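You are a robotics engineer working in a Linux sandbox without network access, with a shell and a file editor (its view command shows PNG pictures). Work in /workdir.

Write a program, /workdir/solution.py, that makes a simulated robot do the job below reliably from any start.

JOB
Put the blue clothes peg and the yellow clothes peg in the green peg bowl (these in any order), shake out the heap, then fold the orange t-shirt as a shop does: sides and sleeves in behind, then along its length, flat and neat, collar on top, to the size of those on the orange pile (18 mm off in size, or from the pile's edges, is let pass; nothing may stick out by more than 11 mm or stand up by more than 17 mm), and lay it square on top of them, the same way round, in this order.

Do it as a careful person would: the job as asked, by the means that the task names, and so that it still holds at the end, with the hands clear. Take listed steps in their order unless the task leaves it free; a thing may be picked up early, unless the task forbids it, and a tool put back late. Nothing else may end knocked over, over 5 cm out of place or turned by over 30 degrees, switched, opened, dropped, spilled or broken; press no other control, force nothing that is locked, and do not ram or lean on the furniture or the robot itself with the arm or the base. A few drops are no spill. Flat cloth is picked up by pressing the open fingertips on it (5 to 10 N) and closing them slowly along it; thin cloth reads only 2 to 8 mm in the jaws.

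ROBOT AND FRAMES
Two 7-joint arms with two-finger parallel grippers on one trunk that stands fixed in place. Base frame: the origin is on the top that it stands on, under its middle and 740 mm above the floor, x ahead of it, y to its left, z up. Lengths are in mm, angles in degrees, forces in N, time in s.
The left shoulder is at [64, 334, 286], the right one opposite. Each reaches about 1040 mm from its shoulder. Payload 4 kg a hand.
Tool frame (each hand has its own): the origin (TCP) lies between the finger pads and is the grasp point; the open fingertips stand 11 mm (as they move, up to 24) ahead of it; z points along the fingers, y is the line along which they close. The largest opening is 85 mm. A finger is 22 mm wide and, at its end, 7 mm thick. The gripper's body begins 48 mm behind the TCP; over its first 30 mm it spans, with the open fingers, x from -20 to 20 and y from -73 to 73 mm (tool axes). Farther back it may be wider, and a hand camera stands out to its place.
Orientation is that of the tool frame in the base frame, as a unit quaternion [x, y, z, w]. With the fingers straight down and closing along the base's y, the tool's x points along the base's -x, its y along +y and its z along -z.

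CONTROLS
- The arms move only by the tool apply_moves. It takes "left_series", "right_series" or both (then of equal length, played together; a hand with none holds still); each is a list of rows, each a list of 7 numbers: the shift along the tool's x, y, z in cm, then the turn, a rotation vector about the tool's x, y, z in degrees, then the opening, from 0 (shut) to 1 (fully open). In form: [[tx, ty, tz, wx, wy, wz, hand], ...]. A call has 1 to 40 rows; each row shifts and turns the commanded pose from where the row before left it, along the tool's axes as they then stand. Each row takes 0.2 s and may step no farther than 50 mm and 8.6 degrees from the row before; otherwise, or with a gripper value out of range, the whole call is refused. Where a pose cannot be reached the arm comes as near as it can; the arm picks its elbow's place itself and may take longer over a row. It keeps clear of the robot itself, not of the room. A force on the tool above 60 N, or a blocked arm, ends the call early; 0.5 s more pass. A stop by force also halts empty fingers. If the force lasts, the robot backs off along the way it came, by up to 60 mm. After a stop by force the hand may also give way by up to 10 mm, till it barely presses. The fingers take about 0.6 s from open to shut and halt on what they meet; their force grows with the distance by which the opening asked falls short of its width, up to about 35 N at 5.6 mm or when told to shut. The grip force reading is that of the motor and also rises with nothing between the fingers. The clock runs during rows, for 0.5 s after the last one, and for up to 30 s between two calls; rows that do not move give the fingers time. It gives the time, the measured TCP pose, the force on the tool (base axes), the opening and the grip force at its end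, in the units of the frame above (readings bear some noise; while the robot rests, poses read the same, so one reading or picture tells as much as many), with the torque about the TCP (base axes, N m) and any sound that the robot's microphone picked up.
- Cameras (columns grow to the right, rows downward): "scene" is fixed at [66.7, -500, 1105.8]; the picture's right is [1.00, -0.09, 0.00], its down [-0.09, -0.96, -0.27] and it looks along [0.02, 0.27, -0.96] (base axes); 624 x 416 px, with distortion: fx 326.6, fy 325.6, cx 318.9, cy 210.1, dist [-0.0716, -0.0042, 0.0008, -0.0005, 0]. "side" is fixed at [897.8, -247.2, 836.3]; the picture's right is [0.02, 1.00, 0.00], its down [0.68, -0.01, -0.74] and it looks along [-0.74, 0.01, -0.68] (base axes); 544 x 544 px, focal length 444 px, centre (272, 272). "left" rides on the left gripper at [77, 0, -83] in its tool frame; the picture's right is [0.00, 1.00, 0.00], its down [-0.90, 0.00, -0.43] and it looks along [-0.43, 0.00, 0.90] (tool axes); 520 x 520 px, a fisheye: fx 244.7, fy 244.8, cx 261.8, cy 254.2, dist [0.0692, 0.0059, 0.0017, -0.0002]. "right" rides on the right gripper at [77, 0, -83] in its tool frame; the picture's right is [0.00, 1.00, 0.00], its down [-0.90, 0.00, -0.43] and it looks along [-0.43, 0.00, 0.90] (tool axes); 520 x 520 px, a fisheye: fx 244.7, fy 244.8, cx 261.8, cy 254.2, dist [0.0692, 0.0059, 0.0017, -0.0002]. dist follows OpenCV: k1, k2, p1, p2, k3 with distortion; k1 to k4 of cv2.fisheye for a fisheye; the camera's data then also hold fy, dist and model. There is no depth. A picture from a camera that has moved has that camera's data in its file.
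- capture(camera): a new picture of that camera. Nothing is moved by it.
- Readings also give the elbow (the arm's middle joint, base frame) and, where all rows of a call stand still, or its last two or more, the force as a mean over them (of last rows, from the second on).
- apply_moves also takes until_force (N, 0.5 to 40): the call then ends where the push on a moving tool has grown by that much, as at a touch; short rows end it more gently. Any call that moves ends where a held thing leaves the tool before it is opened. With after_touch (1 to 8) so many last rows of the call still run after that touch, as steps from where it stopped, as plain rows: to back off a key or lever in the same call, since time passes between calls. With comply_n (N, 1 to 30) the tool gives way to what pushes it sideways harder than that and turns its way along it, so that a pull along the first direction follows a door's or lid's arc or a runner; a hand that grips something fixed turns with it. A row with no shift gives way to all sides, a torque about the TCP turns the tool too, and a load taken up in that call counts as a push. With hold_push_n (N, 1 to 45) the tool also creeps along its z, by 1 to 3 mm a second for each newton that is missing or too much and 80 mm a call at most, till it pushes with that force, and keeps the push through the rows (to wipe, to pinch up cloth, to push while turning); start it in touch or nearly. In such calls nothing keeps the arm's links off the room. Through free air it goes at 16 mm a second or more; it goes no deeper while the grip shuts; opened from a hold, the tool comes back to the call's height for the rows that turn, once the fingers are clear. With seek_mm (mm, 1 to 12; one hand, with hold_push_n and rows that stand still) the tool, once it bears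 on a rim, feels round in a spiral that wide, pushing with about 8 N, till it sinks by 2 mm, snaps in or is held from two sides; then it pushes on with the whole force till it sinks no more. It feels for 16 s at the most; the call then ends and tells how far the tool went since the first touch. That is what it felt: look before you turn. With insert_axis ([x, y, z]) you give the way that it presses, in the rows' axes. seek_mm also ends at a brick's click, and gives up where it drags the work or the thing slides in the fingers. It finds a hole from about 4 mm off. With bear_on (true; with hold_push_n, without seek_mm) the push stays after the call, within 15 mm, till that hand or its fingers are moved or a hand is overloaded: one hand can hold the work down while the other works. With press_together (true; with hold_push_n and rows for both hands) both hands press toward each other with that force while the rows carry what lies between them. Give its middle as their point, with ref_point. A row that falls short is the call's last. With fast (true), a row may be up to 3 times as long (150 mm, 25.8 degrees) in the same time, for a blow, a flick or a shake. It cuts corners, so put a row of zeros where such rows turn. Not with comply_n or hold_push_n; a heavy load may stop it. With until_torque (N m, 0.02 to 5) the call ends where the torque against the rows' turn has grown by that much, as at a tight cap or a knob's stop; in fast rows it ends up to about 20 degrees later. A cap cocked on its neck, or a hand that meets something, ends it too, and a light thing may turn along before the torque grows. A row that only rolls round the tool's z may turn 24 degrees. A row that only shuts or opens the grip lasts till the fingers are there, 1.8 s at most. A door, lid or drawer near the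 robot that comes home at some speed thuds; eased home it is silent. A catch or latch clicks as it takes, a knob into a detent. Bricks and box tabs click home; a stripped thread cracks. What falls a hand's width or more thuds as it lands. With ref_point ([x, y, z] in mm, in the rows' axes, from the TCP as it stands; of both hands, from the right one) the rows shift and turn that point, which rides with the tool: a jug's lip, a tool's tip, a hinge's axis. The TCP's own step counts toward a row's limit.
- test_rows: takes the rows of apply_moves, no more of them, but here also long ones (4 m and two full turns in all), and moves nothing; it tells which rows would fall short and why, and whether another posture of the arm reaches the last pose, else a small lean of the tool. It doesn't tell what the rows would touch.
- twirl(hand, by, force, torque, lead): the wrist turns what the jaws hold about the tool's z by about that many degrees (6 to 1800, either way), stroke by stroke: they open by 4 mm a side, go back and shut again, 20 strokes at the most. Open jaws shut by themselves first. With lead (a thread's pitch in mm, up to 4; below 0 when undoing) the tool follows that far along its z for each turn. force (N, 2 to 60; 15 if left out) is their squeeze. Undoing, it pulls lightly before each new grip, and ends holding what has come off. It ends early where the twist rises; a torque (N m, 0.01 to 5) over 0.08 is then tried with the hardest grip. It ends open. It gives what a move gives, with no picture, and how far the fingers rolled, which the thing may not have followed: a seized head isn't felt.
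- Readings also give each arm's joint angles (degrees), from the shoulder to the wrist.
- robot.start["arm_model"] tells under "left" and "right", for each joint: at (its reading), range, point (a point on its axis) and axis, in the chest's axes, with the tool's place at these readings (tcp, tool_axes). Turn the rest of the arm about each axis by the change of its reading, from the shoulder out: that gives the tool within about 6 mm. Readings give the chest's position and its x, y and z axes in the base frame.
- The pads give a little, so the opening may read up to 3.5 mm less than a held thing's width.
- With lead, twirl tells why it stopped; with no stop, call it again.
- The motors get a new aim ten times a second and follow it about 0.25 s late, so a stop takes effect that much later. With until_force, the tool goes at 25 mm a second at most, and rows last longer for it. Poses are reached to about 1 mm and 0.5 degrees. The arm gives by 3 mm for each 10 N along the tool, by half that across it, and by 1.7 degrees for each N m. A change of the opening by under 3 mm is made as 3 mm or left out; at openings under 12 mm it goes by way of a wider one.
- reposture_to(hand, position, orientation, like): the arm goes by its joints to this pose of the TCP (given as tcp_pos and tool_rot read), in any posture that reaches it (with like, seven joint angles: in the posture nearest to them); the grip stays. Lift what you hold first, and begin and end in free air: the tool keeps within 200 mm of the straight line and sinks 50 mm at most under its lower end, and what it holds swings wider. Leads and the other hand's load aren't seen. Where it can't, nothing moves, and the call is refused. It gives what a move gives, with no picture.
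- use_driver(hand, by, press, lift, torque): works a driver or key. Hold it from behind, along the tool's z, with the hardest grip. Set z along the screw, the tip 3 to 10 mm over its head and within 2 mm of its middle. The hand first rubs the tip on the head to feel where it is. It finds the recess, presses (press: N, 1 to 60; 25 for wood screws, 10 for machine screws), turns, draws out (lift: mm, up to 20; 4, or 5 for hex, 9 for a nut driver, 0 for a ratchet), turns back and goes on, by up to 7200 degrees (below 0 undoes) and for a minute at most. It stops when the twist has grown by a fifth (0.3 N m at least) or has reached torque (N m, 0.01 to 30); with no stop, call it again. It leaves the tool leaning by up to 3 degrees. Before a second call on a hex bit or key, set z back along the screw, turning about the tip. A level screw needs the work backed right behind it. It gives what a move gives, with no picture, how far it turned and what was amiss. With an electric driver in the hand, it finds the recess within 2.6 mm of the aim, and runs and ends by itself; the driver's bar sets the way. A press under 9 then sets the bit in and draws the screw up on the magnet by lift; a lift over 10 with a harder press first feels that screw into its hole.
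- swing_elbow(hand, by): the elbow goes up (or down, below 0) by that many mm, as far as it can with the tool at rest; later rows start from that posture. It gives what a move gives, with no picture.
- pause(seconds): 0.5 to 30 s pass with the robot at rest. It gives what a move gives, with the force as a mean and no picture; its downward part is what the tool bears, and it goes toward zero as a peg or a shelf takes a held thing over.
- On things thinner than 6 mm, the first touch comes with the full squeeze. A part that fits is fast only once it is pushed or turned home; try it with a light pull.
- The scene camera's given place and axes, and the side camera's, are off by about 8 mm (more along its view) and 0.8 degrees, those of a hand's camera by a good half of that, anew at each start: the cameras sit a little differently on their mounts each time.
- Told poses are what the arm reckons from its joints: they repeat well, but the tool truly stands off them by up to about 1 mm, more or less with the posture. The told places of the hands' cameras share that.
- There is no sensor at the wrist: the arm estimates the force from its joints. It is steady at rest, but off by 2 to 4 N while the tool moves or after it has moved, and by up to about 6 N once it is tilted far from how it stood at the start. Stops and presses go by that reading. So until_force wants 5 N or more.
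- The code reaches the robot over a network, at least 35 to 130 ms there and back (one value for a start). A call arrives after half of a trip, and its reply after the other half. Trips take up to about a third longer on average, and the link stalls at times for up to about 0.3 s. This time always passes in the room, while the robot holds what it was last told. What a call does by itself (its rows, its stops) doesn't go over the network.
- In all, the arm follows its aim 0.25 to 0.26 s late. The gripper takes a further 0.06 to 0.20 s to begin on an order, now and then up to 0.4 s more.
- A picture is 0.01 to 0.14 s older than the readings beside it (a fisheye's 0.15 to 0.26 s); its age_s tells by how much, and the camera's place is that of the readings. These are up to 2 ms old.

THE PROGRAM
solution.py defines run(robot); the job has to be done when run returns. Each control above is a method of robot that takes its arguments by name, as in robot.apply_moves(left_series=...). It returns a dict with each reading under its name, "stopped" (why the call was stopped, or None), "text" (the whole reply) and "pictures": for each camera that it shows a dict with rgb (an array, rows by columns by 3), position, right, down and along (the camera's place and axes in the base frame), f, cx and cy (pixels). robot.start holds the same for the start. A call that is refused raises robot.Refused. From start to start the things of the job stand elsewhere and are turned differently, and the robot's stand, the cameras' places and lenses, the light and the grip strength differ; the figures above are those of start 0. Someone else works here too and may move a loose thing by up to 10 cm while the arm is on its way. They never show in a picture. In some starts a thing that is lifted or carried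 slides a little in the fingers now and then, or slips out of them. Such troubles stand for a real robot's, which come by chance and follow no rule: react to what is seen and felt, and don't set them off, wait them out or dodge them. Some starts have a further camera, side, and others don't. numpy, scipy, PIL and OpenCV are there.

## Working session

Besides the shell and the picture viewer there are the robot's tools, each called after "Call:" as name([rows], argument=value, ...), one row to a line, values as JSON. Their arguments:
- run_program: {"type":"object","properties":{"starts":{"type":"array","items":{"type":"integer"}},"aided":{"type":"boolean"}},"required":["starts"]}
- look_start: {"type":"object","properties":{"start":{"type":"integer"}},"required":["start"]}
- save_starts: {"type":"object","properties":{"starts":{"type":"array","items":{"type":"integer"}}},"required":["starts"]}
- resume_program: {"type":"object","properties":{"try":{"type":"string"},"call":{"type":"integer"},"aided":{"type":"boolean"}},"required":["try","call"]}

Start 0 reads:
clock: 0.0
left_tcp_pos: [455.9, -62.2, 376.2]
left_tool_rot: [0.0, 1.0, 0.0, 0.001]
left_contact_force: [0.0, 0.0, 0.0]
left_torque: [0.0, 0.0, 0.0]
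left_opening: 85.2
left_grip_force: 0.1
left_joint angles: [46.0, 36.1, 3.7, 42.8, -2.2, 101.1, 136.5]
left_elbow: [236.0, 155.0, 626.0]
right_tcp_pos: [482.9, -568.3, 310.3]
right_tool_rot: [0.001, 1.0, -0.001, 0.0]
right_contact_force: [0.0, 0.0, 0.0]
right_torque: [0.0, 0.0, 0.0]
right_opening: 85.2
right_grip_force: 0.0
right_joint angles: [-4.9, 27.3, 40.7, 75.5, -17.4, 83.3, -135.7]
right_elbow: [254.9, -353.7, 657.9]
chest position: [0.0, 0.0, 285.8]
chest axes: [[1.0, 0.0, 0.0], [0.0, 1.0, 0.0], [0.0, 0.0, 1.0]]
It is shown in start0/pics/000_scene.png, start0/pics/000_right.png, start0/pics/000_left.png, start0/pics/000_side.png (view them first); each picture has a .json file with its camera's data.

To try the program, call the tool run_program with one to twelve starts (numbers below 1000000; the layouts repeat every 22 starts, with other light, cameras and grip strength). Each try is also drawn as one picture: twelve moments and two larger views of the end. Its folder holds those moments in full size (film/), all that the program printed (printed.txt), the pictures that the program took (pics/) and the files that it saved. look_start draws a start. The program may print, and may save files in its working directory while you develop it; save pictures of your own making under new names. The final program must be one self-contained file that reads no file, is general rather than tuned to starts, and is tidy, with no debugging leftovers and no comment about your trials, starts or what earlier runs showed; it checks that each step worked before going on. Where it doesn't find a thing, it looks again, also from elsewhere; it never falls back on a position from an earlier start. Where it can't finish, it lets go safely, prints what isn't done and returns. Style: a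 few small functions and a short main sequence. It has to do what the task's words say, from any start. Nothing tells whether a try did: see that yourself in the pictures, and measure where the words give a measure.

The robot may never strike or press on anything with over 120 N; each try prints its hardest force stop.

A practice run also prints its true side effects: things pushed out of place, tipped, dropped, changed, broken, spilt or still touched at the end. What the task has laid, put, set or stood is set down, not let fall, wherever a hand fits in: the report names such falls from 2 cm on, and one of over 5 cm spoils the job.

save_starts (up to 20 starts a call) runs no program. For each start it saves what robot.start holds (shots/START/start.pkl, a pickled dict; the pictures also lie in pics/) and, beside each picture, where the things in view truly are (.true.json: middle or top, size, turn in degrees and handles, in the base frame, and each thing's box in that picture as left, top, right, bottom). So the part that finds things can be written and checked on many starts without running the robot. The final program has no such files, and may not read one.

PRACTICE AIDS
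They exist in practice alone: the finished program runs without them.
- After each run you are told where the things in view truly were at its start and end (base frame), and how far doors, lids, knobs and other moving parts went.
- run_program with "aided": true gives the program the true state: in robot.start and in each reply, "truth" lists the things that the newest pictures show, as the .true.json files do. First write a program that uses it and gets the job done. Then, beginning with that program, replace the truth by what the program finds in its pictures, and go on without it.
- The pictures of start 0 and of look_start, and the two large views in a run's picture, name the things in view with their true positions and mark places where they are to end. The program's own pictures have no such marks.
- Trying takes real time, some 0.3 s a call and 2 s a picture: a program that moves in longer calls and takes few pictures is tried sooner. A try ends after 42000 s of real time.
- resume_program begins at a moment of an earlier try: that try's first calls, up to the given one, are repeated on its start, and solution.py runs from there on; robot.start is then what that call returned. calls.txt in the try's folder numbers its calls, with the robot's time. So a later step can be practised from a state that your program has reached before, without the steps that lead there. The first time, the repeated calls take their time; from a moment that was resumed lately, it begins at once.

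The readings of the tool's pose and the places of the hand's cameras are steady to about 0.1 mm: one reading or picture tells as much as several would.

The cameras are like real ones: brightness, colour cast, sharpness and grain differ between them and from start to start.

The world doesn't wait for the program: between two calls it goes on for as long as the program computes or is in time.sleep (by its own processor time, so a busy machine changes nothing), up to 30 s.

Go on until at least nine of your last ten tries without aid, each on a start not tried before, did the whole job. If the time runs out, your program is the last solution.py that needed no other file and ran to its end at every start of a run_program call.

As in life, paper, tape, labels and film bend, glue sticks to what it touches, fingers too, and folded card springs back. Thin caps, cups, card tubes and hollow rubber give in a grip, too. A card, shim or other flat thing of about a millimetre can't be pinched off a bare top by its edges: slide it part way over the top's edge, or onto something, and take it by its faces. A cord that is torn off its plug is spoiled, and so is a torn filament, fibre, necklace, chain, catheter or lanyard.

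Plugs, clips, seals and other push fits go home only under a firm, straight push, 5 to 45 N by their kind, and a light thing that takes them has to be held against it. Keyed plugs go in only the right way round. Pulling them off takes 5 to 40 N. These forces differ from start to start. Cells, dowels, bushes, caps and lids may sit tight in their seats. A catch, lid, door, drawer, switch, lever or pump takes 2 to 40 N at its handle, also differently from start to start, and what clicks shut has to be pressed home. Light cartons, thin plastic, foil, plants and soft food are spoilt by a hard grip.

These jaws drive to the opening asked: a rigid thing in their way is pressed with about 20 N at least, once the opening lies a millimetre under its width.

```bash
cd /workdir; ls -laR . | head -50; nproc; free -g; python3 -c "import cv2, scipy, numpy; print(cv2.__version__, scipy.__version__, numpy.__version__)"; for f in start0/pics/*.json; do echo $f; cat $f; echo; done
```

```text
.:
total 16
drwxr-xr-x  4 agent agent 4096 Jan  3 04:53 .
drwxr-xr-x 22 root  root  4096 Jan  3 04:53 ..
drwxr-xr-x  2 agent agent 4096 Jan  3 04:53 pics
drwxr-xr-x  3 agent agent 4096 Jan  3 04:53 start0

./pics:
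total 8
drwxr-xr-x 2 agent agent 4096 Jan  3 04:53 .
drwxr-xr-x 4 agent agent 4096 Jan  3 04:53 ..

./start0:
total 12
drwxr-xr-x 3 agent agent 4096 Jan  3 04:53 .
drwxr-xr-x 4 agent agent 4096 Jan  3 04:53 ..
drwxr-xr-x 2 agent agent 4096 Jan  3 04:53 pics

./start0/pics:
total 1508
drwxr-xr-x 2 agent agent   4096 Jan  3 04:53 .
drwxr-xr-x 3 agent agent   4096 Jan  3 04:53 ..
-rw-r--r-- 1 agent agent    265 Jan  1  1970 000_left.json
-rw-r--r-- 1 agent agent 365744 Jan  1  1970 000_left.png
-rw-r--r-- 1 agent agent    270 Jan  1  1970 000_right.json
-rw-r--r-- 1 agent agent 304873 Jan  1  1970 000_right.png
-rw-r--r-- 1 agent agent    271 Jan  1  1970 000_scene.json
-rw-r--r-- 1 agent agent 370288 Jan  1  1970 000_scene.png
-rw-r--r-- 1 agent agent    195 Jan  1  1970 000_side.json
-rw-r--r-- 1 agent agent 469493 Jan  1  1970 000_side.png
2
               total        used        free      shared  buff/cache   available
Mem:               3           0           3           0           0           3
Swap:              0           0           0
4.12.0 1.16.1 2.3.5
start0/pics/000_left.json
{"position": [378.3, -62.7, 459.7], "right": [0.0011, 1.0, 0.0], "down": [0.9026, -0.001, 0.4306], "along": [0.4306, -0.0005, -0.9026], "f": 244.7, "cx": 261.8, "cy": 254.2, "fy": 244.8, "dist": [0.0692, 0.0059, 0.0017, -0.0002], "model": "fisheye", "age_s": 0.236}
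start0/pics/000_right.json
{"position": [405.7, -567.9, 394.5], "right": [0.0025, 1.0, -0.0022], "down": [0.9028, -0.0014, 0.4303], "along": [0.4303, -0.003, -0.9028], "f": 244.7, "cx": 261.8, "cy": 254.2, "fy": 244.8, "dist": [0.0692, 0.0059, 0.0017, -0.0002], "model": "fisheye", "age_s": 0.186}
start0/pics/000_scene.json
{"position": [66.7, -500.0, 1105.8], "right": [0.996, -0.0895, 0.0], "down": [-0.0863, -0.96, -0.2664], "along": [0.0238, 0.2654, -0.9639], "f": 326.6, "cx": 318.9, "cy": 210.1, "fy": 325.6, "dist": [-0.0716, -0.0042, 0.0008, -0.0005, 0], "model": "radial", "age_s": 0.1}
start0/pics/000_side.json
{"position": [897.8, -247.2, 836.3], "right": [0.0166, 0.9999, 0.0], "down": [0.6778, -0.0113, -0.7352], "along": [-0.7351, 0.0122, -0.6779], "f": 444.3, "cx": 272.0, "cy": 272.0, "age_s": 0.065}
```

View /workdir/start0/pics/000_scene.png

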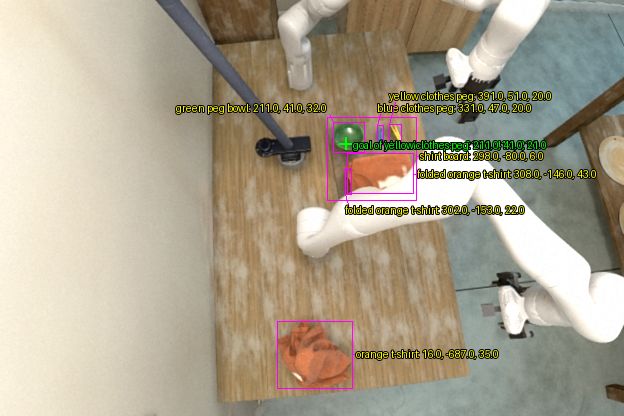

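View /workdir/start0/pics/000_right.png

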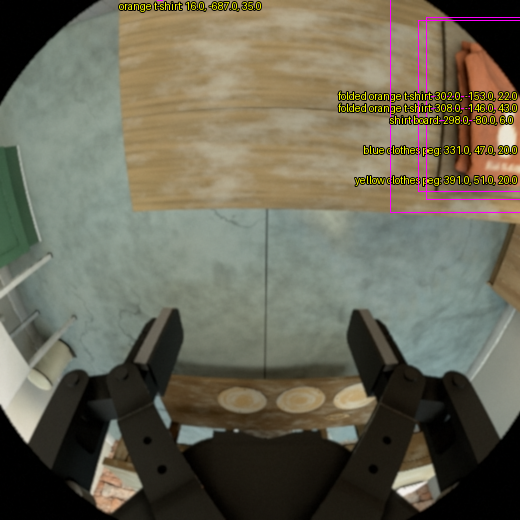

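View /workdir/start0/pics/000_left.png

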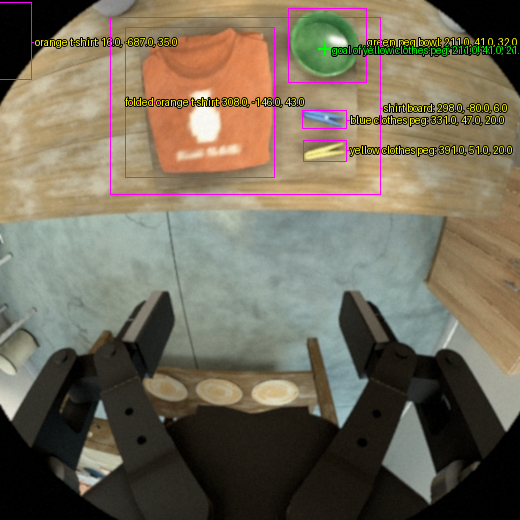

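View /workdir/start0/pics/000_side.png

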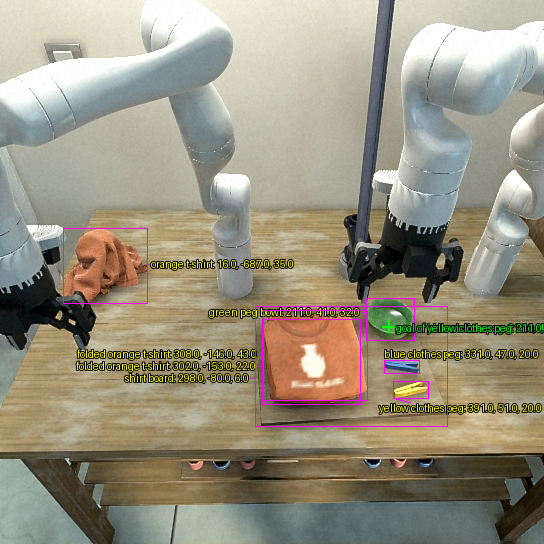

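Call:
save_starts(starts=[0,1,2,3,4,5,6,7,8,9,10,11])

```text
shots/0: start.pkl, pics/000_scene.true.json, pics/000_right.true.json, pics/000_left.true.json, pics/000_side.true.json
shots/1: start.pkl, pics/000_scene.true.json, pics/000_right.true.json, pics/000_left.true.json, pics/000_side.true.json
shots/2: start.pkl, pics/000_scene.true.json, pics/000_right.true.json, pics/000_left.true.json, pics/000_side.true.json
shots/3: start.pkl, pics/000_scene.true.json, pics/000_right.true.json, pics/000_left.true.json, pics/000_side.true.json
shots/4: start.pkl, pics/000_scene.true.json, pics/000_right.true.json, pics/000_left.true.json, pics/000_side.true.json
shots/5: start.pkl, pics/000_scene.true.json, pics/000_right.true.json, pics/000_left.true.json, pics/000_side.true.json
shots/6: start.pkl, pics/000_scene.true.json, pics/000_right.true.json, pics/000_left.true.json, pics/000_side.true.json
shots/7: start.pkl, pics/000_scene.true.json, pics/000_right.true.json, pics/000_left.true.json, pics/000_side.true.json
shots/8: start.pkl, pics/000_scene.true.json, pics/000_right.true.json, pics/000_left.true.json, pics/000_side.true.json
shots/9: start.pkl, pics/000_scene.true.json, pics/000_right.true.json, pics/000_left.true.json, pics/000_side.true.json
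shots/10: start.pkl, pics/000_scene.true.json, pics/000_right.true.json, pics/000_left.true.json, pics/000_side.true.json
shots/11: start.pkl, pics/000_scene.true.json, pics/000_right.true.json, pics/000_left.true.json, pics/000_side.true.json
```

```bash
cd /workdir; ls shots/0 shots/0/pics; cat shots/0/pics/000_scene.true.json; python3 -c "
import pickle
d=pickle.load(open('shots/0/start.pkl','rb'))
for k,v in d.items():
    if k=='pictures':
        for c,p in v.items(): print(c,{a:(b if a!='rgb' else b.shape) for a,b in p.items()})
    else: print(k,':',v)
"
```

```text
shots/0:
pics
start.pkl

shots/0/pics:
000_left.json
000_left.png
000_left.true.json
000_right.json
000_right.png
000_right.true.json
000_scene.json
000_scene.png
000_scene.true.json
000_side.json
000_side.png
000_side.true.json
{"time_s": 0.0, "things": [{"name": "blue clothes peg", "centre": [331.0, 47.0, 20.0], "size": [72.0, 18.0, 15.0], "yaw": 81.0, "tilt": 0, "foot_top_z": [12.0, 27.0], "box": [377, 125, 383, 145]}, {"name": "green peg bowl", "centre": [211.0, 41.0, 32.0], "size": [110.0, 110.0, 41.0], "yaw": 93.0, "tilt": 0, "foot_top_z": [12.0, 53.0], "box": [333, 122, 364, 152]}, {"name": "yellow clothes peg", "centre": [391.0, 51.0, 20.0], "size": [72.0, 18.0, 15.0], "yaw": 105.0, "tilt": 0, "foot_top_z": [12.0, 27.0], "box": [389, 124, 401, 143]}, {"name": "orange t-shirt", "centre": [16.0, -687.0, 35.0], "corners": [[123.0, -756.0, 3.0], [4.0, -573.0, 11.0], [-95.0, -629.0, 2.0], [-7.0, -776.0, 12.0]], "top_z": 131.0, "own_corners": [[95.0, -693.0, 2.0], [18.0, -711.0, 2.0], [0.0, -587.0, 1.0], [75.0, -760.0, 3.0]], "lies_open": 0.18, "neck": [-77.0, -634.0, 2.0], "box": [277, 321, 352, 388]}, {"name": "folded orange t-shirt", "centre": [308.0, -146.0, 43.0], "size": [215.0, 244.0, 21.0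], "yaw": 94.0, "tilt": 0, "foot_top_z": [33.0, 53.0], "box": [347, 153, 413, 193]}, {"name": "folded orange t-shirt", "centre": [302.0, -153.0, 22.0], "size": [215.0, 244.0, 21.0], "yaw": 92.0, "tilt": 0, "foot_top_z": [12.0, 33.0], "box": [345, 168, 351, 194]}, {"name": "shirt board", "centre": [298.0, -80.0, 6.0], "size": [380.0, 300.0, 12.0], "yaw": 93.0, "tilt": 0, "foot_top_z": [0.0, 12.0], "box": [327, 117, 416, 200]}]}stopped : None
text : clock: 0.0
left_tcp_pos: [455.9, -62.2, 376.2]
left_tool_rot: [0.0, 1.0, 0.0, 0.001]
left_contact_force: [0.0, 0.0, 0.0]
left_torque: [0.0, 0.0, 0.0]
left_opening: 85.2
left_grip_force: 0.1
left_joint angles: [46.0, 36.1, 3.7, 42.8, -2.2, 101.1, 136.5]
left_elbow: [236.0, 155.0, 626.0]
right_tcp_pos: [482.9, -568.3, 310.3]
right_tool_rot: [0.001, 1.0, -0.001, 0.0]
right_contact_force: [0.0, 0.0, 0.0]
right_torque: [0.0, 0.0, 0.0]
right_opening: 85.2
right_grip_force: 0.0
right_joint angles: [-4.9, 27.3, 40.7, 75.5, -17.4, 83.3, -135.7]
right_elbow: [254.9, -353.7, 657.9]
chest position: [0.0, 0.0, 285.8]
chest axes: [[1.0, 0.0, 0.0], [0.0, 1.0, 0.0], [0.0, 0.0, 1.0]]
clock : 0.0
left_tcp_pos : [455.9, -62.2, 376.2]
left_tool_rot : [0.0, 1.0, 0.0, 0.001]
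left_contact_force : [0.0, 0.0, 0.0]
left_torque : [0.0, 0.0, 0.0]
left_opening : 85.2
left_grip_force : 0.1
left_joint angles : [46.0, 36.1, 3.7, 42.8, -2.2, 101.1, 136.5]
left_elbow : [236.0, 155.0, 626.0]
right_tcp_pos : [482.9, -568.3, 310.3]
right_tool_rot : [0.001, 1.0, -0.001, 0.0]
right_contact_force : [0.0, 0.0, 0.0]
right_torque : [0.0, 0.0, 0.0]
right_opening : 85.2
right_grip_force : 0.0
right_joint angles : [-4.9, 27.3, 40.7, 75.5, -17.4, 83.3, -135.7]
right_elbow : [254.9, -353.7, 657.9]
chest position : [0.0, 0.0, 285.8]
chest axes : [[1.0, 0.0, 0.0], [0.0, 1.0, 0.0], [0.0, 0.0, 1.0]]
scene {'position': array([  66.7, -500. , 1105.8]), 'right': array([ 0.996 , -0.0895,  0.    ]), 'down': array([-0.0863, -0.96  , -0.2664]), 'along': array([ 0.0238,  0.2654, -0.9639]), 'f': 326.6, 'cx': 318.9, 'cy': 210.1, 'fy': 325.6, 'dist': array([-0.0716, -0.0042,  0.0008, -0.0005,  0.    ]), 'model': 'radial', 'age_s': 0.1, 'rgb': (416, 624, 3)}
right {'position': array([ 405.7, -567.9,  394.5]), 'right': array([ 0.0025,  1.    , -0.0022]), 'down': array([ 0.9028, -0.0014,  0.4303]), 'along': array([ 0.4303, -0.003 , -0.9028]), 'f': 244.7, 'cx': 261.8, 'cy': 254.2, 'fy': 244.8, 'dist': array([ 0.0692,  0.0059,  0.0017, -0.0002]), 'model': 'fisheye', 'age_s': 0.186, 'rgb': (520, 520, 3)}
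left {'position': array([378.3, -62.7, 459.7]), 'right': array([0.0011, 1.    , 0.    ]), 'down': array([ 0.9026, -0.001 ,  0.4306]), 'along': array([ 4.306e-01, -5.000e-04, -9.026e-01]), 'f': 244.7, 'cx': 261.8, 'cy': 254.2, 'fy': 244.8, 'dist': array([ 0.0692,  0.0059,  0.0017, -0.0002]), 'model': 'fisheye', 'age_s': 0.236, 'rgb': (520, 520, 3)}
side {'position': array([ 897.8, -247.2,  836.3]), 'right': array([0.0166, 0.9999, 0.    ]), 'down': array([ 0.6778, -0.0113, -0.7352]), 'along': array([-0.7351,  0.0122, -0.6779]), 'f': 444.3, 'cx': 272.0, 'cy': 272.0, 'age_s': 0.065, 'rgb': (544, 544, 3)}
arm_model : {'left': {'at': [46.03, 36.11, 3.66, 42.81, -2.17, 101.08, 136.5], 'range': [[-175.0, 175.0], [-126.0, 126.0], [-175.0, 175.0], [2.0, 145.0], [-175.0, 175.0], [-117.0, 117.0], [-175.0, 175.0]], 'point': [[60.0, 330.0, -128.3], [63.9, 333.7, 0.0], [154.5, 248.9, 170.0], [236.3, 155.0, 339.7], [380.3, 9.6, 379.7], [455.6, -62.0, 400.2], [455.6, -62.2, 232.7]], 'axis': [[0.0, 0.0, -1.0], [0.7197, 0.6943, 0.0], [0.4092, -0.4241, 0.8079], [0.6824, 0.7301, 0.0376], [0.7118, -0.6753, 0.193], [0.6882, 0.7255, 0.0004], [0.0009, -0.0003, -1.0]], 'slides': [False, False, False, False, False, False, False], 'tcp': [455.8, -62.2, 90.7], 'tool_axes': [[-1.0, -0.0002, -0.0009], [-0.0002, 1.0, -0.0003], [0.0009, -0.0003, -1.0]]}, 'right': {'at': [-4.93, 27.28, 40.69, 75.53, -17.42, 83.31, -135.69], 'range': [[-175.0, 175.0], [-126.0, 126.0], [-175.0, 175.0], [2.0, 145.0], [-175.0, 175.0], [-117.0, 117.0], [-175.0, 175.0]], 'point': [[60.0, -330.0, -128.3], [59.5, -335.4, 0.0], [155.0, -350.0, 187.0], [255.2, -353.8, 372.1], [407.3, -494.1, 346.4], [482.6, -567.6, 334.2], [482.8, -567.9, 166.8]], 'axis': [[0.0, 0.0, 1.0], [0.0859, 0.9963, 0.0], [-0.4566, 0.0394, -0.8888], [0.6425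, 0.7057, -0.2988], [-0.71, 0.6948, 0.1144], [0.6993, 0.7148, -0.0014], [-0.0006, 0.0025, 1.0]], 'slides': [False, False, False, False, False, False, False], 'tcp': [482.9, -568.2, 24.7], 'tool_axes': [[-1.0, 0.0011, -0.0006], [0.0011, 1.0, -0.0025], [0.0006, -0.0025, -1.0]]}}
```

Call:
save_starts(starts=[12,13,14,15,16,17,18,19,20,21,22,23,44])

```text
shots/12: start.pkl, pics/000_scene.true.json, pics/000_right.true.json, pics/000_left.true.json, pics/000_side.true.json
shots/13: start.pkl, pics/000_scene.true.json, pics/000_right.true.json, pics/000_left.true.json, pics/000_side.true.json
shots/14: start.pkl, pics/000_scene.true.json, pics/000_right.true.json, pics/000_left.true.json, pics/000_side.true.json
shots/15: start.pkl, pics/000_scene.true.json, pics/000_right.true.json, pics/000_left.true.json, pics/000_side.true.json
shots/16: start.pkl, pics/000_scene.true.json, pics/000_right.true.json, pics/000_left.true.json, pics/000_side.true.json
shots/17: start.pkl, pics/000_scene.true.json, pics/000_right.true.json, pics/000_left.true.json, pics/000_side.true.json
shots/18: start.pkl, pics/000_scene.true.json, pics/000_right.true.json, pics/000_left.true.json, pics/000_side.true.json
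shots/19: start.pkl, pics/000_scene.true.json, pics/000_right.true.json, pics/000_left.true.json, pics/000_side.true.json
shots/20: start.pkl, pics/000_scene.true.json, pics/000_right.true.json, pics/000_left.true.json, pics/000_side.true.json
shots/21: start.pkl, pics/000_scene.true.json, pics/000_right.true.json, pics/000_left.true.json, pics/000_side.true.json
shots/22: start.pkl, pics/000_scene.true.json, pics/000_right.true.json, pics/000_left.true.json, pics/000_side.true.json
shots/23: start.pkl, pics/000_scene.true.json, pics/000_right.true.json, pics/000_left.true.json, pics/000_side.true.json
shots/44: start.pkl, pics/000_scene.true.json, pics/000_right.true.json, pics/000_left.true.json, pics/000_side.true.json
```

```bash
cd /workdir; cat > mont.py <<'E'
import cv2, numpy as np, sys
def mont(files, cols, out, w=None, labels=None):
    ims=[]
    for i,f in enumerate(files):
        im=cv2.imread(f) if isinstance(f,str) else f
        if im is None: continue
        if w: im=cv2.resize(im,(w,int(im.shape[0]*w/im.shape[1])),interpolation=cv2.INTER_AREA if w<im.shape[1] else cv2.INTER_CUBIC)
        im=im.copy()
        lab=labels[i] if labels else (f if isinstance(f,str) else str(i))
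        cv2.putText(im,str(lab)[-34:],(3,14),0,0.45,(0,0,0),3);cv2.putText(im,str(lab)[-34:],(3,14),0,0.45,(0,255,255),1)
        ims.append(im)
    H=max(i.shape[0] for i in ims);W=max(i.shape[1] for i in ims)
    rows=(len(ims)+cols-1)//cols
    o=np.zeros((H*rows,W*cols,3),np.uint8)
    for i,im in enumerate(ims): o[i//cols*H:i//cols*H+im.shape[0],i%cols*W:i%cols*W+im.shape[1]]=im
    cv2.imwrite(out,o)
if __name__=='__main__':
    mont(sys.argv[4:],int(sys.argv[2]),sys.argv[1],int(sys.argv[3]) or None)
E
python3 mont.py pics/m1.png 3 0 $(for i in $(seq 0 11); do echo shots/$i/pics/000_scene.png; done)
python3 mont.py pics/m2.png 3 0 $(for i in $(seq 12 23); do echo shots/$i/pics/000_scene.png; done)
python3 - <<'E'
import json,glob,pickle
for s in list(range(24))+[44]:
    th={}
    for f in sorted(glob.glob(f'shots/{s}/pics/*.true.json')):
        for t in json.load(open(f))['things']:
            th[(t['name'],tuple(t['centre']))]=t
    d=pickle.load(open(f'shots/{s}/start.pkl','rb'))
    print('==',s,list(d['pictures']),d['pictures']['scene']['position'],d['left_tcp_pos'],d['right_tcp_pos'],d['chest position'],d['arm_model']['left']['point'][0],d['arm_model']['right']['point'][0])
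    for k,t in sorted(th.items()):
        print('   ',t['name'],t['centre'],t.get('size'),t.get('yaw'),t.get('lies_open',''),t.get('top_z',''))
E
```

```text
== 0 ['scene', 'right', 'left', 'side'] [  66.7 -500.  1105.8] [455.9, -62.2, 376.2] [482.9, -568.3, 310.3] [0.0, 0.0, 285.8] [60.0, 330.0, -128.3] [60.0, -330.0, -128.3]
    blue clothes peg [331.0, 47.0, 20.0] [72.0, 18.0, 15.0] 81.0  
    folded orange t-shirt [302.0, -153.0, 22.0] [215.0, 244.0, 21.0] 92.0  
    folded orange t-shirt [308.0, -146.0, 43.0] [215.0, 244.0, 21.0] 94.0  
    green peg bowl [211.0, 41.0, 32.0] [110.0, 110.0, 41.0] 93.0  
    orange t-shirt [16.0, -687.0, 35.0] None None 0.18 131.0
    shirt board [298.0, -80.0, 6.0] [380.0, 300.0, 12.0] 93.0  
    yellow clothes peg [391.0, 51.0, 20.0] [72.0, 18.0, 15.0] 105.0  
== 1 ['scene', 'right', 'left', 'side'] [-132.  -350.4 1052.1] [455.3, -63.9, 376.2] [362.7, -511.2, 335.3] [0.0, 0.1, 285.8] [60.0, 330.0, -128.3] [60.0, -330.0, -128.3]
    blue clothes peg [301.0, 111.0, 20.0] [72.0, 18.0, 15.0] 87.0  
    folded orange t-shirt [291.0, -92.0, 22.0] [215.0, 244.0, 21.0] 97.0  
    folded orange t-shirt [296.0, -84.0, 43.0] [215.0, 244.0, 21.0] 100.0  
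    green peg bowl [183.0, 93.0, 32.0] [110.0, 110.0, 41.0] 99.0  
    orange t-shirt [154.0, -597.0, 35.0] None None 0.18 131.0
    shirt board [280.0, -19.0, 6.0] [380.0, 300.0, 12.0] 99.0  
    yellow clothes peg [361.0, 120.0, 20.0] [72.0, 18.0, 15.0] 111.0  
== 2 ['scene', 'right', 'left', 'side'] [  48.7 -467.8 1455.8] [453.3, -76.9, 329.4] [364.0, -509.9, 331.3] [-0.2, 0.1, 285.8] [60.0, 330.0, -128.3] [60.0, -330.0, -128.3]
    blue clothes peg [363.0, 19.0, 20.0] [72.0, 18.0, 15.0] 83.0  
    folded orange t-shirt [340.0, -182.0, 22.0] [215.0, 244.0, 21.0] 93.0  
    folded orange t-shirt [344.0, -175.0, 43.0] [215.0, 244.0, 21.0] 96.0  
    green peg bowl [260.0, 8.0, 32.0] [110.0, 110.0, 41.0] -84.0  
    orange t-shirt [141.0, -650.0, 35.0] None None 0.18 131.0
    shirt board [333.0, -109.0, 6.0] [380.0, 300.0, 12.0] 95.0  
    yellow clothes peg [423.0, 24.0, 20.0] [72.0, 18.0, 15.0] 107.0  
== 3 ['scene', 'right', 'left', 'side'] [ 164.  -384.5 1126.2] [459.6, -20.5, 376.7] [459.3, -554.8, 285.5] [-0.0, 0.1, 285.9] [60.0, 330.0, -128.3] [60.0, -330.0, -128.3]
    blue clothes peg [390.0, 4.0, 20.0] [72.0, 18.0, 15.0] 75.0  
    folded orange t-shirt [340.0, -192.0, 22.0] [215.0, 244.0, 21.0] 86.0  
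    folded orange t-shirt [346.0, -186.0, 43.0] [215.0, 244.0, 21.0] 88.0  
    green peg bowl [271.0, 10.0, 32.0] [110.0, 110.0, 41.0] 87.0  
    orange t-shirt [88.0, -721.0, 35.0] None None 0.18 131.0
    shirt board [344.0, -119.0, 6.0] [380.0, 300.0, 12.0] 87.0  
    yellow clothes peg [469.0, 14.0, 20.0] [72.0, 18.0, 15.0] 67.0  
== 4 ['scene', 'right', 'left', 'side'] [-100.9 -365.8 1051.9] [457.3, -50.9, 375.7] [463.4, -495.7, 301.5] [0.0, 0.1, 285.9] [60.0, 330.0, -128.3] [60.0, -330.0, -128.3]
    blue clothes peg [375.0, 100.0, 20.0] [72.0, 18.0, 15.0] 78.0  
    folded orange t-shirt [335.0, -98.0, 22.0] [215.0, 244.0, 21.0] 89.0  
    folded orange t-shirt [340.0, -92.0, 43.0] [215.0, 244.0, 21.0] 91.0  
    green peg bowl [255.0, 100.0, 32.0] [110.0, 110.0, 41.0] 90.0  
    orange t-shirt [84.0, -629.0, 35.0] None None 0.18 131.0
    shirt board [335.0, -25.0, 6.0] [380.0, 300.0, 12.0] 90.0  
    yellow clothes peg [438.0, 124.0, 20.0] [72.0, 18.0, 15.0] -43.0  
== 5 ['scene', 'right', 'left', 'side'] [ -26.4 -434.9 1112.1] [453.3, -79.3, 362.2] [426.1, -620.8, 290.5] [0.1, -0.2, 285.7] [60.0, 330.0, -128.3] [60.0, -330.0, -128.3]
    blue clothes peg [330.0, -58.0, 20.0] [72.0, 18.0, 15.0] 93.0  
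    folded orange t-shirt [291.0, -248.0, 22.0] [215.0, 244.0, 21.0] 87.0  
    folded orange t-shirt [297.0, -242.0, 43.0] [215.0, 244.0, 21.0] 89.0  
    green peg bowl [218.0, -47.0, 32.0] [110.0, 110.0, 41.0] 88.0  
    orange t-shirt [47.0, -755.0, 35.0] None None 0.18 131.0
    shirt board [294.0, -175.0, 6.0] [380.0, 300.0, 12.0] 88.0  
    yellow clothes peg [398.0, -53.0, 20.0] [72.0, 18.0, 15.0] 100.0  
== 6 ['scene', 'right', 'left', 'side'] [-111.4 -167.1 1418.5] [455.8, -60.5, 376.4] [414.2, -643.7, 311.3] [-0.2, 0.1, 285.7] [60.0, 330.0, -128.3] [60.0, -330.0, -128.3]
    blue clothes peg [406.0, 39.0, 20.0] [72.0, 18.0, 15.0] 75.0  
    folded orange t-shirt [357.0, -157.0, 22.0] [215.0, 244.0, 21.0] 86.0  
    folded orange t-shirt [363.0, -151.0, 43.0] [215.0, 244.0, 21.0] 89.0  
    green peg bowl [286.0, 45.0, 32.0] [110.0, 110.0, 41.0] 87.0  
    orange t-shirt [78.0, -630.0, 35.0] None None 0.18 131.0
    shirt board [360.0, -84.0, 6.0] [380.0, 300.0, 12.0] 87.0  
    yellow clothes peg [481.0, 56.0, 20.0] [72.0, 18.0, 15.0] 99.0  
== 7 ['scene', 'right', 'left', 'side'] [ 178.  -414.1 1087.4] [454.6, -68.9, 376.4] [434.9, -455.3, 297.5] [0.0, 0.1, 285.8] [60.0, 330.0, -128.3] [60.0, -330.0, -128.3]
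    blue clothes peg [318.0, 110.0, 20.0] [72.0, 18.0, 15.0] 79.0  
    folded orange t-shirt [280.0, -89.0, 22.0] [215.0, 244.0, 21.0] 89.0  
    folded orange t-shirt [286.0, -82.0, 43.0] [215.0, 244.0, 21.0] 92.0  
    green peg bowl [223.0, 112.0, 32.0] [110.0, 110.0, 41.0] -86.0  
    orange t-shirt [20.0, -582.0, 35.0] None None 0.18 131.0
    shirt board [280.0, -15.0, 6.0] [380.0, 300.0, 12.0] 91.0  
    yellow clothes peg [390.0, 124.0, 20.0] [72.0, 18.0, 15.0] 124.0  
== 8 ['scene', 'right', 'left', 'side'] [-141.8 -293.1 1069. ] [454.2, -71.0, 376.6] [454.2, -504.6, 307.7] [0.1, -0.1, 285.9] [60.0, 330.0, -128.3] [60.0, -330.0, -128.3]
    blue clothes peg [328.0, 59.0, 20.0] [72.0, 18.0, 15.0] 84.0  
    folded orange t-shirt [308.0, -143.0, 22.0] [215.0, 244.0, 21.0] 94.0  
    folded orange t-shirt [313.0, -136.0, 43.0] [215.0, 244.0, 21.0] 97.0  
    green peg bowl [209.0, 46.0, 32.0] [110.0, 110.0, 41.0] 96.0  
    orange t-shirt [159.0, -632.0, 35.0] None None 0.18 131.0
    shirt board [301.0, -70.0, 6.0] [380.0, 300.0, 12.0] 96.0  
    yellow clothes peg [388.0, 65.0, 20.0] [72.0, 18.0, 15.0] 108.0  
== 9 ['scene', 'right', 'left', 'side'] [   6.2 -334.7 1073.6] [543.1, -19.8, 312.3] [427.4, -547.8, 299.0] [0.1, 0.1, 285.7] [60.0, 330.0, -128.3] [60.0, -330.0, -128.3]
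    blue clothes peg [359.0, 105.0, 20.0] [72.0, 18.0, 15.0] 86.0  
    folded orange t-shirt [346.0, -97.0, 22.0] [215.0, 244.0, 21.0] 96.0  
    folded orange t-shirt [351.0, -90.0, 43.0] [215.0, 244.0, 21.0] 99.0  
    green peg bowl [231.0, 100.0, 32.0] [110.0, 110.0, 41.0] -120.0  
    orange t-shirt [128.0, -570.0, 35.0] None None 0.18 131.0
    shirt board [337.0, -24.0, 6.0] [380.0, 300.0, 12.0] 98.0  
    yellow clothes peg [419.0, 113.0, 20.0] [72.0, 18.0, 15.0] 110.0  
== 10 ['scene', 'right', 'left', 'side'] [  98.4 -341.1 1127.8] [369.8, -68.6, 376.4] [491.7, -512.8, 311.4] [-0.1, 0.1, 286.0] [60.0, 330.0, -128.3] [60.0, -330.0, -128.3]
    blue clothes peg [387.0, -2.0, 20.0] [72.0, 18.0, 15.0] 80.0  
    folded orange t-shirt [354.0, -201.0, 22.0] [215.0, 244.0, 21.0] 91.0  
    folded orange t-shirt [360.0, -195.0, 43.0] [215.0, 244.0, 21.0] 93.0  
    green peg bowl [267.0, -6.0, 32.0] [110.0, 110.0, 41.0] 92.0  
    orange t-shirt [100.0, -706.0, 35.0] None None 0.18 131.0
    shirt board [352.0, -128.0, 6.0] [380.0, 300.0, 12.0] 92.0  
    yellow clothes peg [447.0, 35.0, 20.0] [72.0, 18.0, 15.0] 60.0  
== 11 ['scene', 'right', 'left', 'side'] [   7.1 -441.4 1145.7] [455.6, -61.7, 376.3] [458.6, -528.3, 308.0] [0.2, -0.0, 285.8] [60.0, 330.0, -128.3] [60.0, -330.0, -128.3]
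    blue clothes peg [329.0, -53.0, 20.0] [72.0, 18.0, 15.0] 77.0  
    folded orange t-shirt [286.0, -251.0, 22.0] [215.0, 244.0, 21.0] 88.0  
    folded orange t-shirt [292.0, -245.0, 43.0] [215.0, 244.0, 21.0] 91.0  
    green peg bowl [209.0, -52.0, 32.0] [110.0, 110.0, 41.0] 89.0  
    orange t-shirt [15.0, -792.0, 35.0] None None 0.18 131.0
    shirt board [287.0, -178.0, 6.0] [380.0, 300.0, 12.0] 89.0  
    yellow clothes peg [389.0, -54.0, 20.0] [72.0, 18.0, 15.0] 101.0  
== 12 ['scene', 'right', 'left', 'side'] [ -95.8 -329.2 1051.4] [459.8, -0.5, 376.2] [353.0, -515.1, 364.6] [-0.1, 0.0, 285.7] [60.0, 330.0, -128.3] [60.0, -330.0, -128.3]
    blue clothes peg [355.0, 122.0, 20.0] [72.0, 18.0, 15.0] -61.0  
    folded orange t-shirt [366.0, -99.0, 22.0] [215.0, 244.0, 21.0] 99.0  
    folded orange t-shirt [370.0, -92.0, 43.0] [215.0, 244.0, 21.0] 102.0  
    green peg bowl [251.0, 82.0, 32.0] [110.0, 110.0, 41.0] 100.0  
    orange t-shirt [205.0, -622.0, 35.0] None None 0.18 131.0
    shirt board [353.0, -27.0, 6.0] [380.0, 300.0, 12.0] 100.0  
    yellow clothes peg [429.0, 114.0, 20.0] [72.0, 18.0, 15.0] 112.0  
== 13 ['scene', 'right', 'left', 'side'] [ 215.4 -355.6 1114.7] [454.9, -65.9, 376.7] [423.3, -609.9, 312.1] [-0.0, -0.0, 285.9] [60.0, 330.0, -128.3] [60.0, -330.0, -128.3]
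    blue clothes peg [376.0, 78.0, 20.0] [72.0, 18.0, 15.0] 85.0  
    folded orange t-shirt [359.0, -123.0, 22.0] [215.0, 244.0, 21.0] 95.0  
    folded orange t-shirt [364.0, -116.0, 43.0] [215.0, 244.0, 21.0] 98.0  
    green peg bowl [278.0, 80.0, 32.0] [110.0, 110.0, 41.0] 108.0  
    orange t-shirt [87.0, -670.0, 35.0] None None 0.18 131.0
    shirt board [351.0, -50.0, 6.0] [380.0, 300.0, 12.0] 97.0  
    yellow clothes peg [436.0, 85.0, 20.0] [72.0, 18.0, 15.0] 109.0  
== 14 ['scene', 'right', 'left', 'side'] [ -26.  -205.5 1154.5] [535.6, -93.2, 287.0] [423.9, -455.9, 328.3] [-0.0, 0.1, 285.9] [60.0, 330.0, -128.3] [60.0, -330.0, -128.3]
    blue clothes peg [244.0, 76.0, 20.0] [72.0, 18.0, 15.0] -144.0  
    folded orange t-shirt [232.0, -131.0, 22.0] [215.0, 244.0, 21.0] 91.0  
    folded orange t-shirt [237.0, -125.0, 43.0] [215.0, 244.0, 21.0] 94.0  
    green peg bowl [142.0, 63.0, 32.0] [110.0, 110.0, 41.0] 93.0  
    orange t-shirt [35.0, -627.0, 35.0] None None 0.18 131.0
    shirt board [228.0, -58.0, 6.0] [380.0, 300.0, 12.0] 93.0  
    yellow clothes peg [322.0, 72.0, 20.0] [72.0, 18.0, 15.0] 105.0  
== 15 ['scene', 'right', 'left', 'side'] [ -29.1  -14.3 1059.8] [443.2, 124.5, 300.6] [490.7, -233.7, 272.1] [0.2, -0.0, 285.8] [60.0, 330.0, -128.3] [60.0, -330.0, -128.3]
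    blue clothes peg [198.0, 256.0, 20.0] [72.0, 18.0, 15.0] 124.0  
    folded orange t-shirt [313.0, 90.0, 22.0] [215.0, 244.0, 21.0] 135.0  
    folded orange t-shirt [313.0, 98.0, 43.0] [215.0, 244.0, 21.0] 137.0  
    green peg bowl [115.0, 170.0, 32.0] [110.0, 110.0, 41.0] 136.0  
    orange t-shirt [589.0, -372.0, 35.0] None None 0.18 131.0
    shirt board [261.0, 141.0, 6.0] [380.0, 300.0, 12.0] 136.0  
    yellow clothes peg [240.0, 300.0, 20.0] [72.0, 18.0, 15.0] 148.0  
== 16 ['scene', 'right', 'left', 'side'] [ -57.8 -301.6 1097.2] [456.3, -56.0, 376.7] [420.4, -574.0, 270.9] [0.0, -0.2, 285.8] [60.0, 330.0, -128.3] [60.0, -330.0, -128.3]
    blue clothes peg [323.0, 127.0, 20.0] [72.0, 18.0, 15.0] -99.0  
    folded orange t-shirt [288.0, -95.0, 22.0] [215.0, 244.0, 21.0] 88.0  
    folded orange t-shirt [293.0, -89.0, 43.0] [215.0, 244.0, 21.0] 91.0  
    green peg bowl [225.0, 117.0, 32.0] [110.0, 110.0, 41.0] -162.0  
    orange t-shirt [26.0, -627.0, 35.0] None None 0.18 131.0
    shirt board [288.0, -22.0, 6.0] [380.0, 300.0, 12.0] 90.0  
    yellow clothes peg [389.0, 103.0, 20.0] [72.0, 18.0, 15.0] 102.0  
== 17 ['scene', 'right', 'left', 'side'] [  -1.4 -409.4 1052.9] [538.2, -78.0, 295.5] [371.9, -579.6, 356.0] [-0.1, -0.1, 285.9] [60.0, 330.0, -128.3] [60.0, -330.0, -128.3]
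    blue clothes peg [397.0, 112.0, 20.0] [72.0, 18.0, 15.0] 83.0  
    folded orange t-shirt [373.0, -89.0, 22.0] [215.0, 244.0, 21.0] 93.0  
    folded orange t-shirt [378.0, -83.0, 43.0] [215.0, 244.0, 21.0] 96.0  
    green peg bowl [287.0, 91.0, 32.0] [110.0, 110.0, 41.0] 6.0  
    orange t-shirt [71.0, -594.0, 35.0] None None 0.18 131.0
    shirt board [367.0, -16.0, 6.0] [380.0, 300.0, 12.0] 95.0  
    yellow clothes peg [457.0, 117.0, 20.0] [72.0, 18.0, 15.0] 107.0  
== 18 ['scene', 'right', 'left', 'side'] [ -42.5 -178.3 1082.7] [454.9, -68.1, 376.3] [352.8, -518.0, 343.4] [0.0, -0.1, 285.9] [60.0, 330.0, -128.3] [60.0, -330.0, -128.3]
    blue clothes peg [408.0, 49.0, 20.0] [72.0, 18.0, 15.0] 80.0  
    folded orange t-shirt [375.0, -151.0, 22.0] [215.0, 244.0, 21.0] 91.0  
    folded orange t-shirt [380.0, -145.0, 43.0] [215.0, 244.0, 21.0] 93.0  
    green peg bowl [288.0, 44.0, 32.0] [110.0, 110.0, 41.0] 92.0  
    orange t-shirt [74.0, -672.0, 35.0] None None 0.18 131.0
    shirt board [372.0, -78.0, 6.0] [380.0, 300.0, 12.0] 92.0  
    yellow clothes peg [468.0, 51.0, 20.0] [72.0, 18.0, 15.0] 104.0  
== 19 ['scene', 'right', 'left', 'side'] [ 134.1 -340.2 1135.6] [450.3, -91.3, 303.5] [411.8, -634.2, 343.4] [-0.0, 0.2, 285.8] [60.0, 330.0, -128.3] [60.0, -330.0, -128.3]
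    blue clothes peg [341.0, 27.0, 20.0] [72.0, 18.0, 15.0] 137.0  
    folded orange t-shirt [331.0, -195.0, 22.0] [215.0, 244.0, 21.0] 94.0  
    folded orange t-shirt [336.0, -189.0, 43.0] [215.0, 244.0, 21.0] 96.0  
    green peg bowl [234.0, -5.0, 32.0] [110.0, 110.0, 41.0] 95.0  
    orange t-shirt [64.0, -714.0, 35.0] None None 0.18 131.0
    shirt board [325.0, -122.0, 6.0] [380.0, 300.0, 12.0] 95.0  
    yellow clothes peg [434.0, 17.0, 20.0] [72.0, 18.0, 15.0] 36.0  
== 20 ['scene', 'right', 'left', 'side'] [-157.4 -358.3 1079.8] [458.6, -35.5, 377.0] [419.1, -466.3, 295.2] [0.1, 0.1, 285.9] [60.0, 330.0, -128.3] [60.0, -330.0, -128.3]
    blue clothes peg [361.0, -34.0, 20.0] [72.0, 18.0, 15.0] 77.0  
    folded orange t-shirt [317.0, -232.0, 22.0] [215.0, 244.0, 21.0] 88.0  
    folded orange t-shirt [323.0, -226.0, 43.0] [215.0, 244.0, 21.0] 90.0  
    green peg bowl [241.0, -32.0, 32.0] [110.0, 110.0, 41.0] 89.0  
    orange t-shirt [77.0, -725.0, 35.0] None None 0.18 131.0
    shirt board [319.0, -159.0, 6.0] [380.0, 300.0, 12.0] 89.0  
    yellow clothes peg [421.0, -35.0, 20.0] [72.0, 18.0, 15.0] 101.0  
== 21 ['scene', 'right', 'left', 'side'] [ 168.1 -479.7 1065.3] [543.3, -5.6, 299.8] [435.9, -551.9, 371.6] [0.0, 0.0, 285.6] [60.0, 330.0, -128.3] [60.0, -330.0, -128.3]
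    blue clothes peg [379.0, 121.0, 20.0] [72.0, 18.0, 15.0] -114.0  
    folded orange t-shirt [333.0, -106.0, 22.0] [215.0, 244.0, 21.0] 88.0  
    folded orange t-shirt [338.0, -100.0, 43.0] [215.0, 244.0, 21.0] 90.0  
    green peg bowl [256.0, 93.0, 32.0] [110.0, 110.0, 41.0] 89.0  
    orange t-shirt [106.0, -557.0, 35.0] None None 0.18 131.0
    shirt board [334.0, -33.0, 6.0] [380.0, 300.0, 12.0] 89.0  
    yellow clothes peg [436.0, 91.0, 20.0] [72.0, 18.0, 15.0] 101.0  
== 22 ['scene', 'right', 'left', 'side'] [ -60.8 -315.6 1116.4] [537.4, -79.1, 288.9] [430.3, -505.3, 273.2] [-0.2, 0.1, 285.8] [60.0, 330.0, -128.3] [60.0, -330.0, -128.3]
    blue clothes peg [331.0, 47.0, 20.0] [72.0, 18.0, 15.0] 81.0  
    folded orange t-shirt [302.0, -153.0, 22.0] [215.0, 244.0, 21.0] 92.0  
    folded orange t-shirt [307.0, -146.0, 43.0] [215.0, 244.0, 21.0] 94.0  
    green peg bowl [211.0, 41.0, 32.0] [110.0, 110.0, 41.0] 93.0  
    orange t-shirt [16.0, -687.0, 35.0] None None 0.18 131.0
    shirt board [298.0, -80.0, 6.0] [380.0, 300.0, 12.0] 93.0  
    yellow clothes peg [391.0, 51.0, 20.0] [72.0, 18.0, 15.0] 105.0  
== 23 ['scene', 'right', 'left', 'side'] [-135.3 -313.3 1056.8] [459.9, -9.2, 367.4] [392.7, -489.3, 334.2] [-0.2, -0.1, 285.9] [60.0, 330.0, -128.3] [60.0, -330.0, -128.3]
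    blue clothes peg [301.0, 111.0, 20.0] [72.0, 18.0, 15.0] 87.0  
    folded orange t-shirt [291.0, -92.0, 22.0] [215.0, 244.0, 21.0] 97.0  
    folded orange t-shirt [296.0, -84.0, 43.0] [215.0, 244.0, 21.0] 100.0  
    green peg bowl [183.0, 93.0, 32.0] [110.0, 110.0, 41.0] 99.0  
    orange t-shirt [154.0, -597.0, 35.0] None None 0.18 131.0
    shirt board [280.0, -19.0, 6.0] [380.0, 300.0, 12.0] 99.0  
    yellow clothes peg [361.0, 120.0, 20.0] [72.0, 18.0, 15.0] 111.0  
== 44 ['scene', 'right', 'left', 'side'] [ -51.4 -290.3 1117.1] [456.7, -52.6, 376.9] [425.0, -461.2, 366.2] [-0.2, -0.2, 286.0] [60.0, 330.0, -128.3] [60.0, -330.0, -128.3]
    blue clothes peg [331.0, 47.0, 20.0] [72.0, 18.0, 15.0] 81.0  
    folded orange t-shirt [302.0, -153.0, 22.0] [215.0, 244.0, 21.0] 92.0  
    folded orange t-shirt [308.0, -146.0, 43.0] [215.0, 244.0, 21.0] 94.0  
    green peg bowl [211.0, 41.0, 32.0] [110.0, 110.0, 41.0] 93.0  
    orange t-shirt [16.0, -687.0, 35.0] None None 0.18 131.0
    shirt board [298.0, -80.0, 6.0] [380.0, 300.0, 12.0] 93.0  
    yellow clothes peg [391.0, 51.0, 20.0] [72.0, 18.0, 15.0] 105.0  
```

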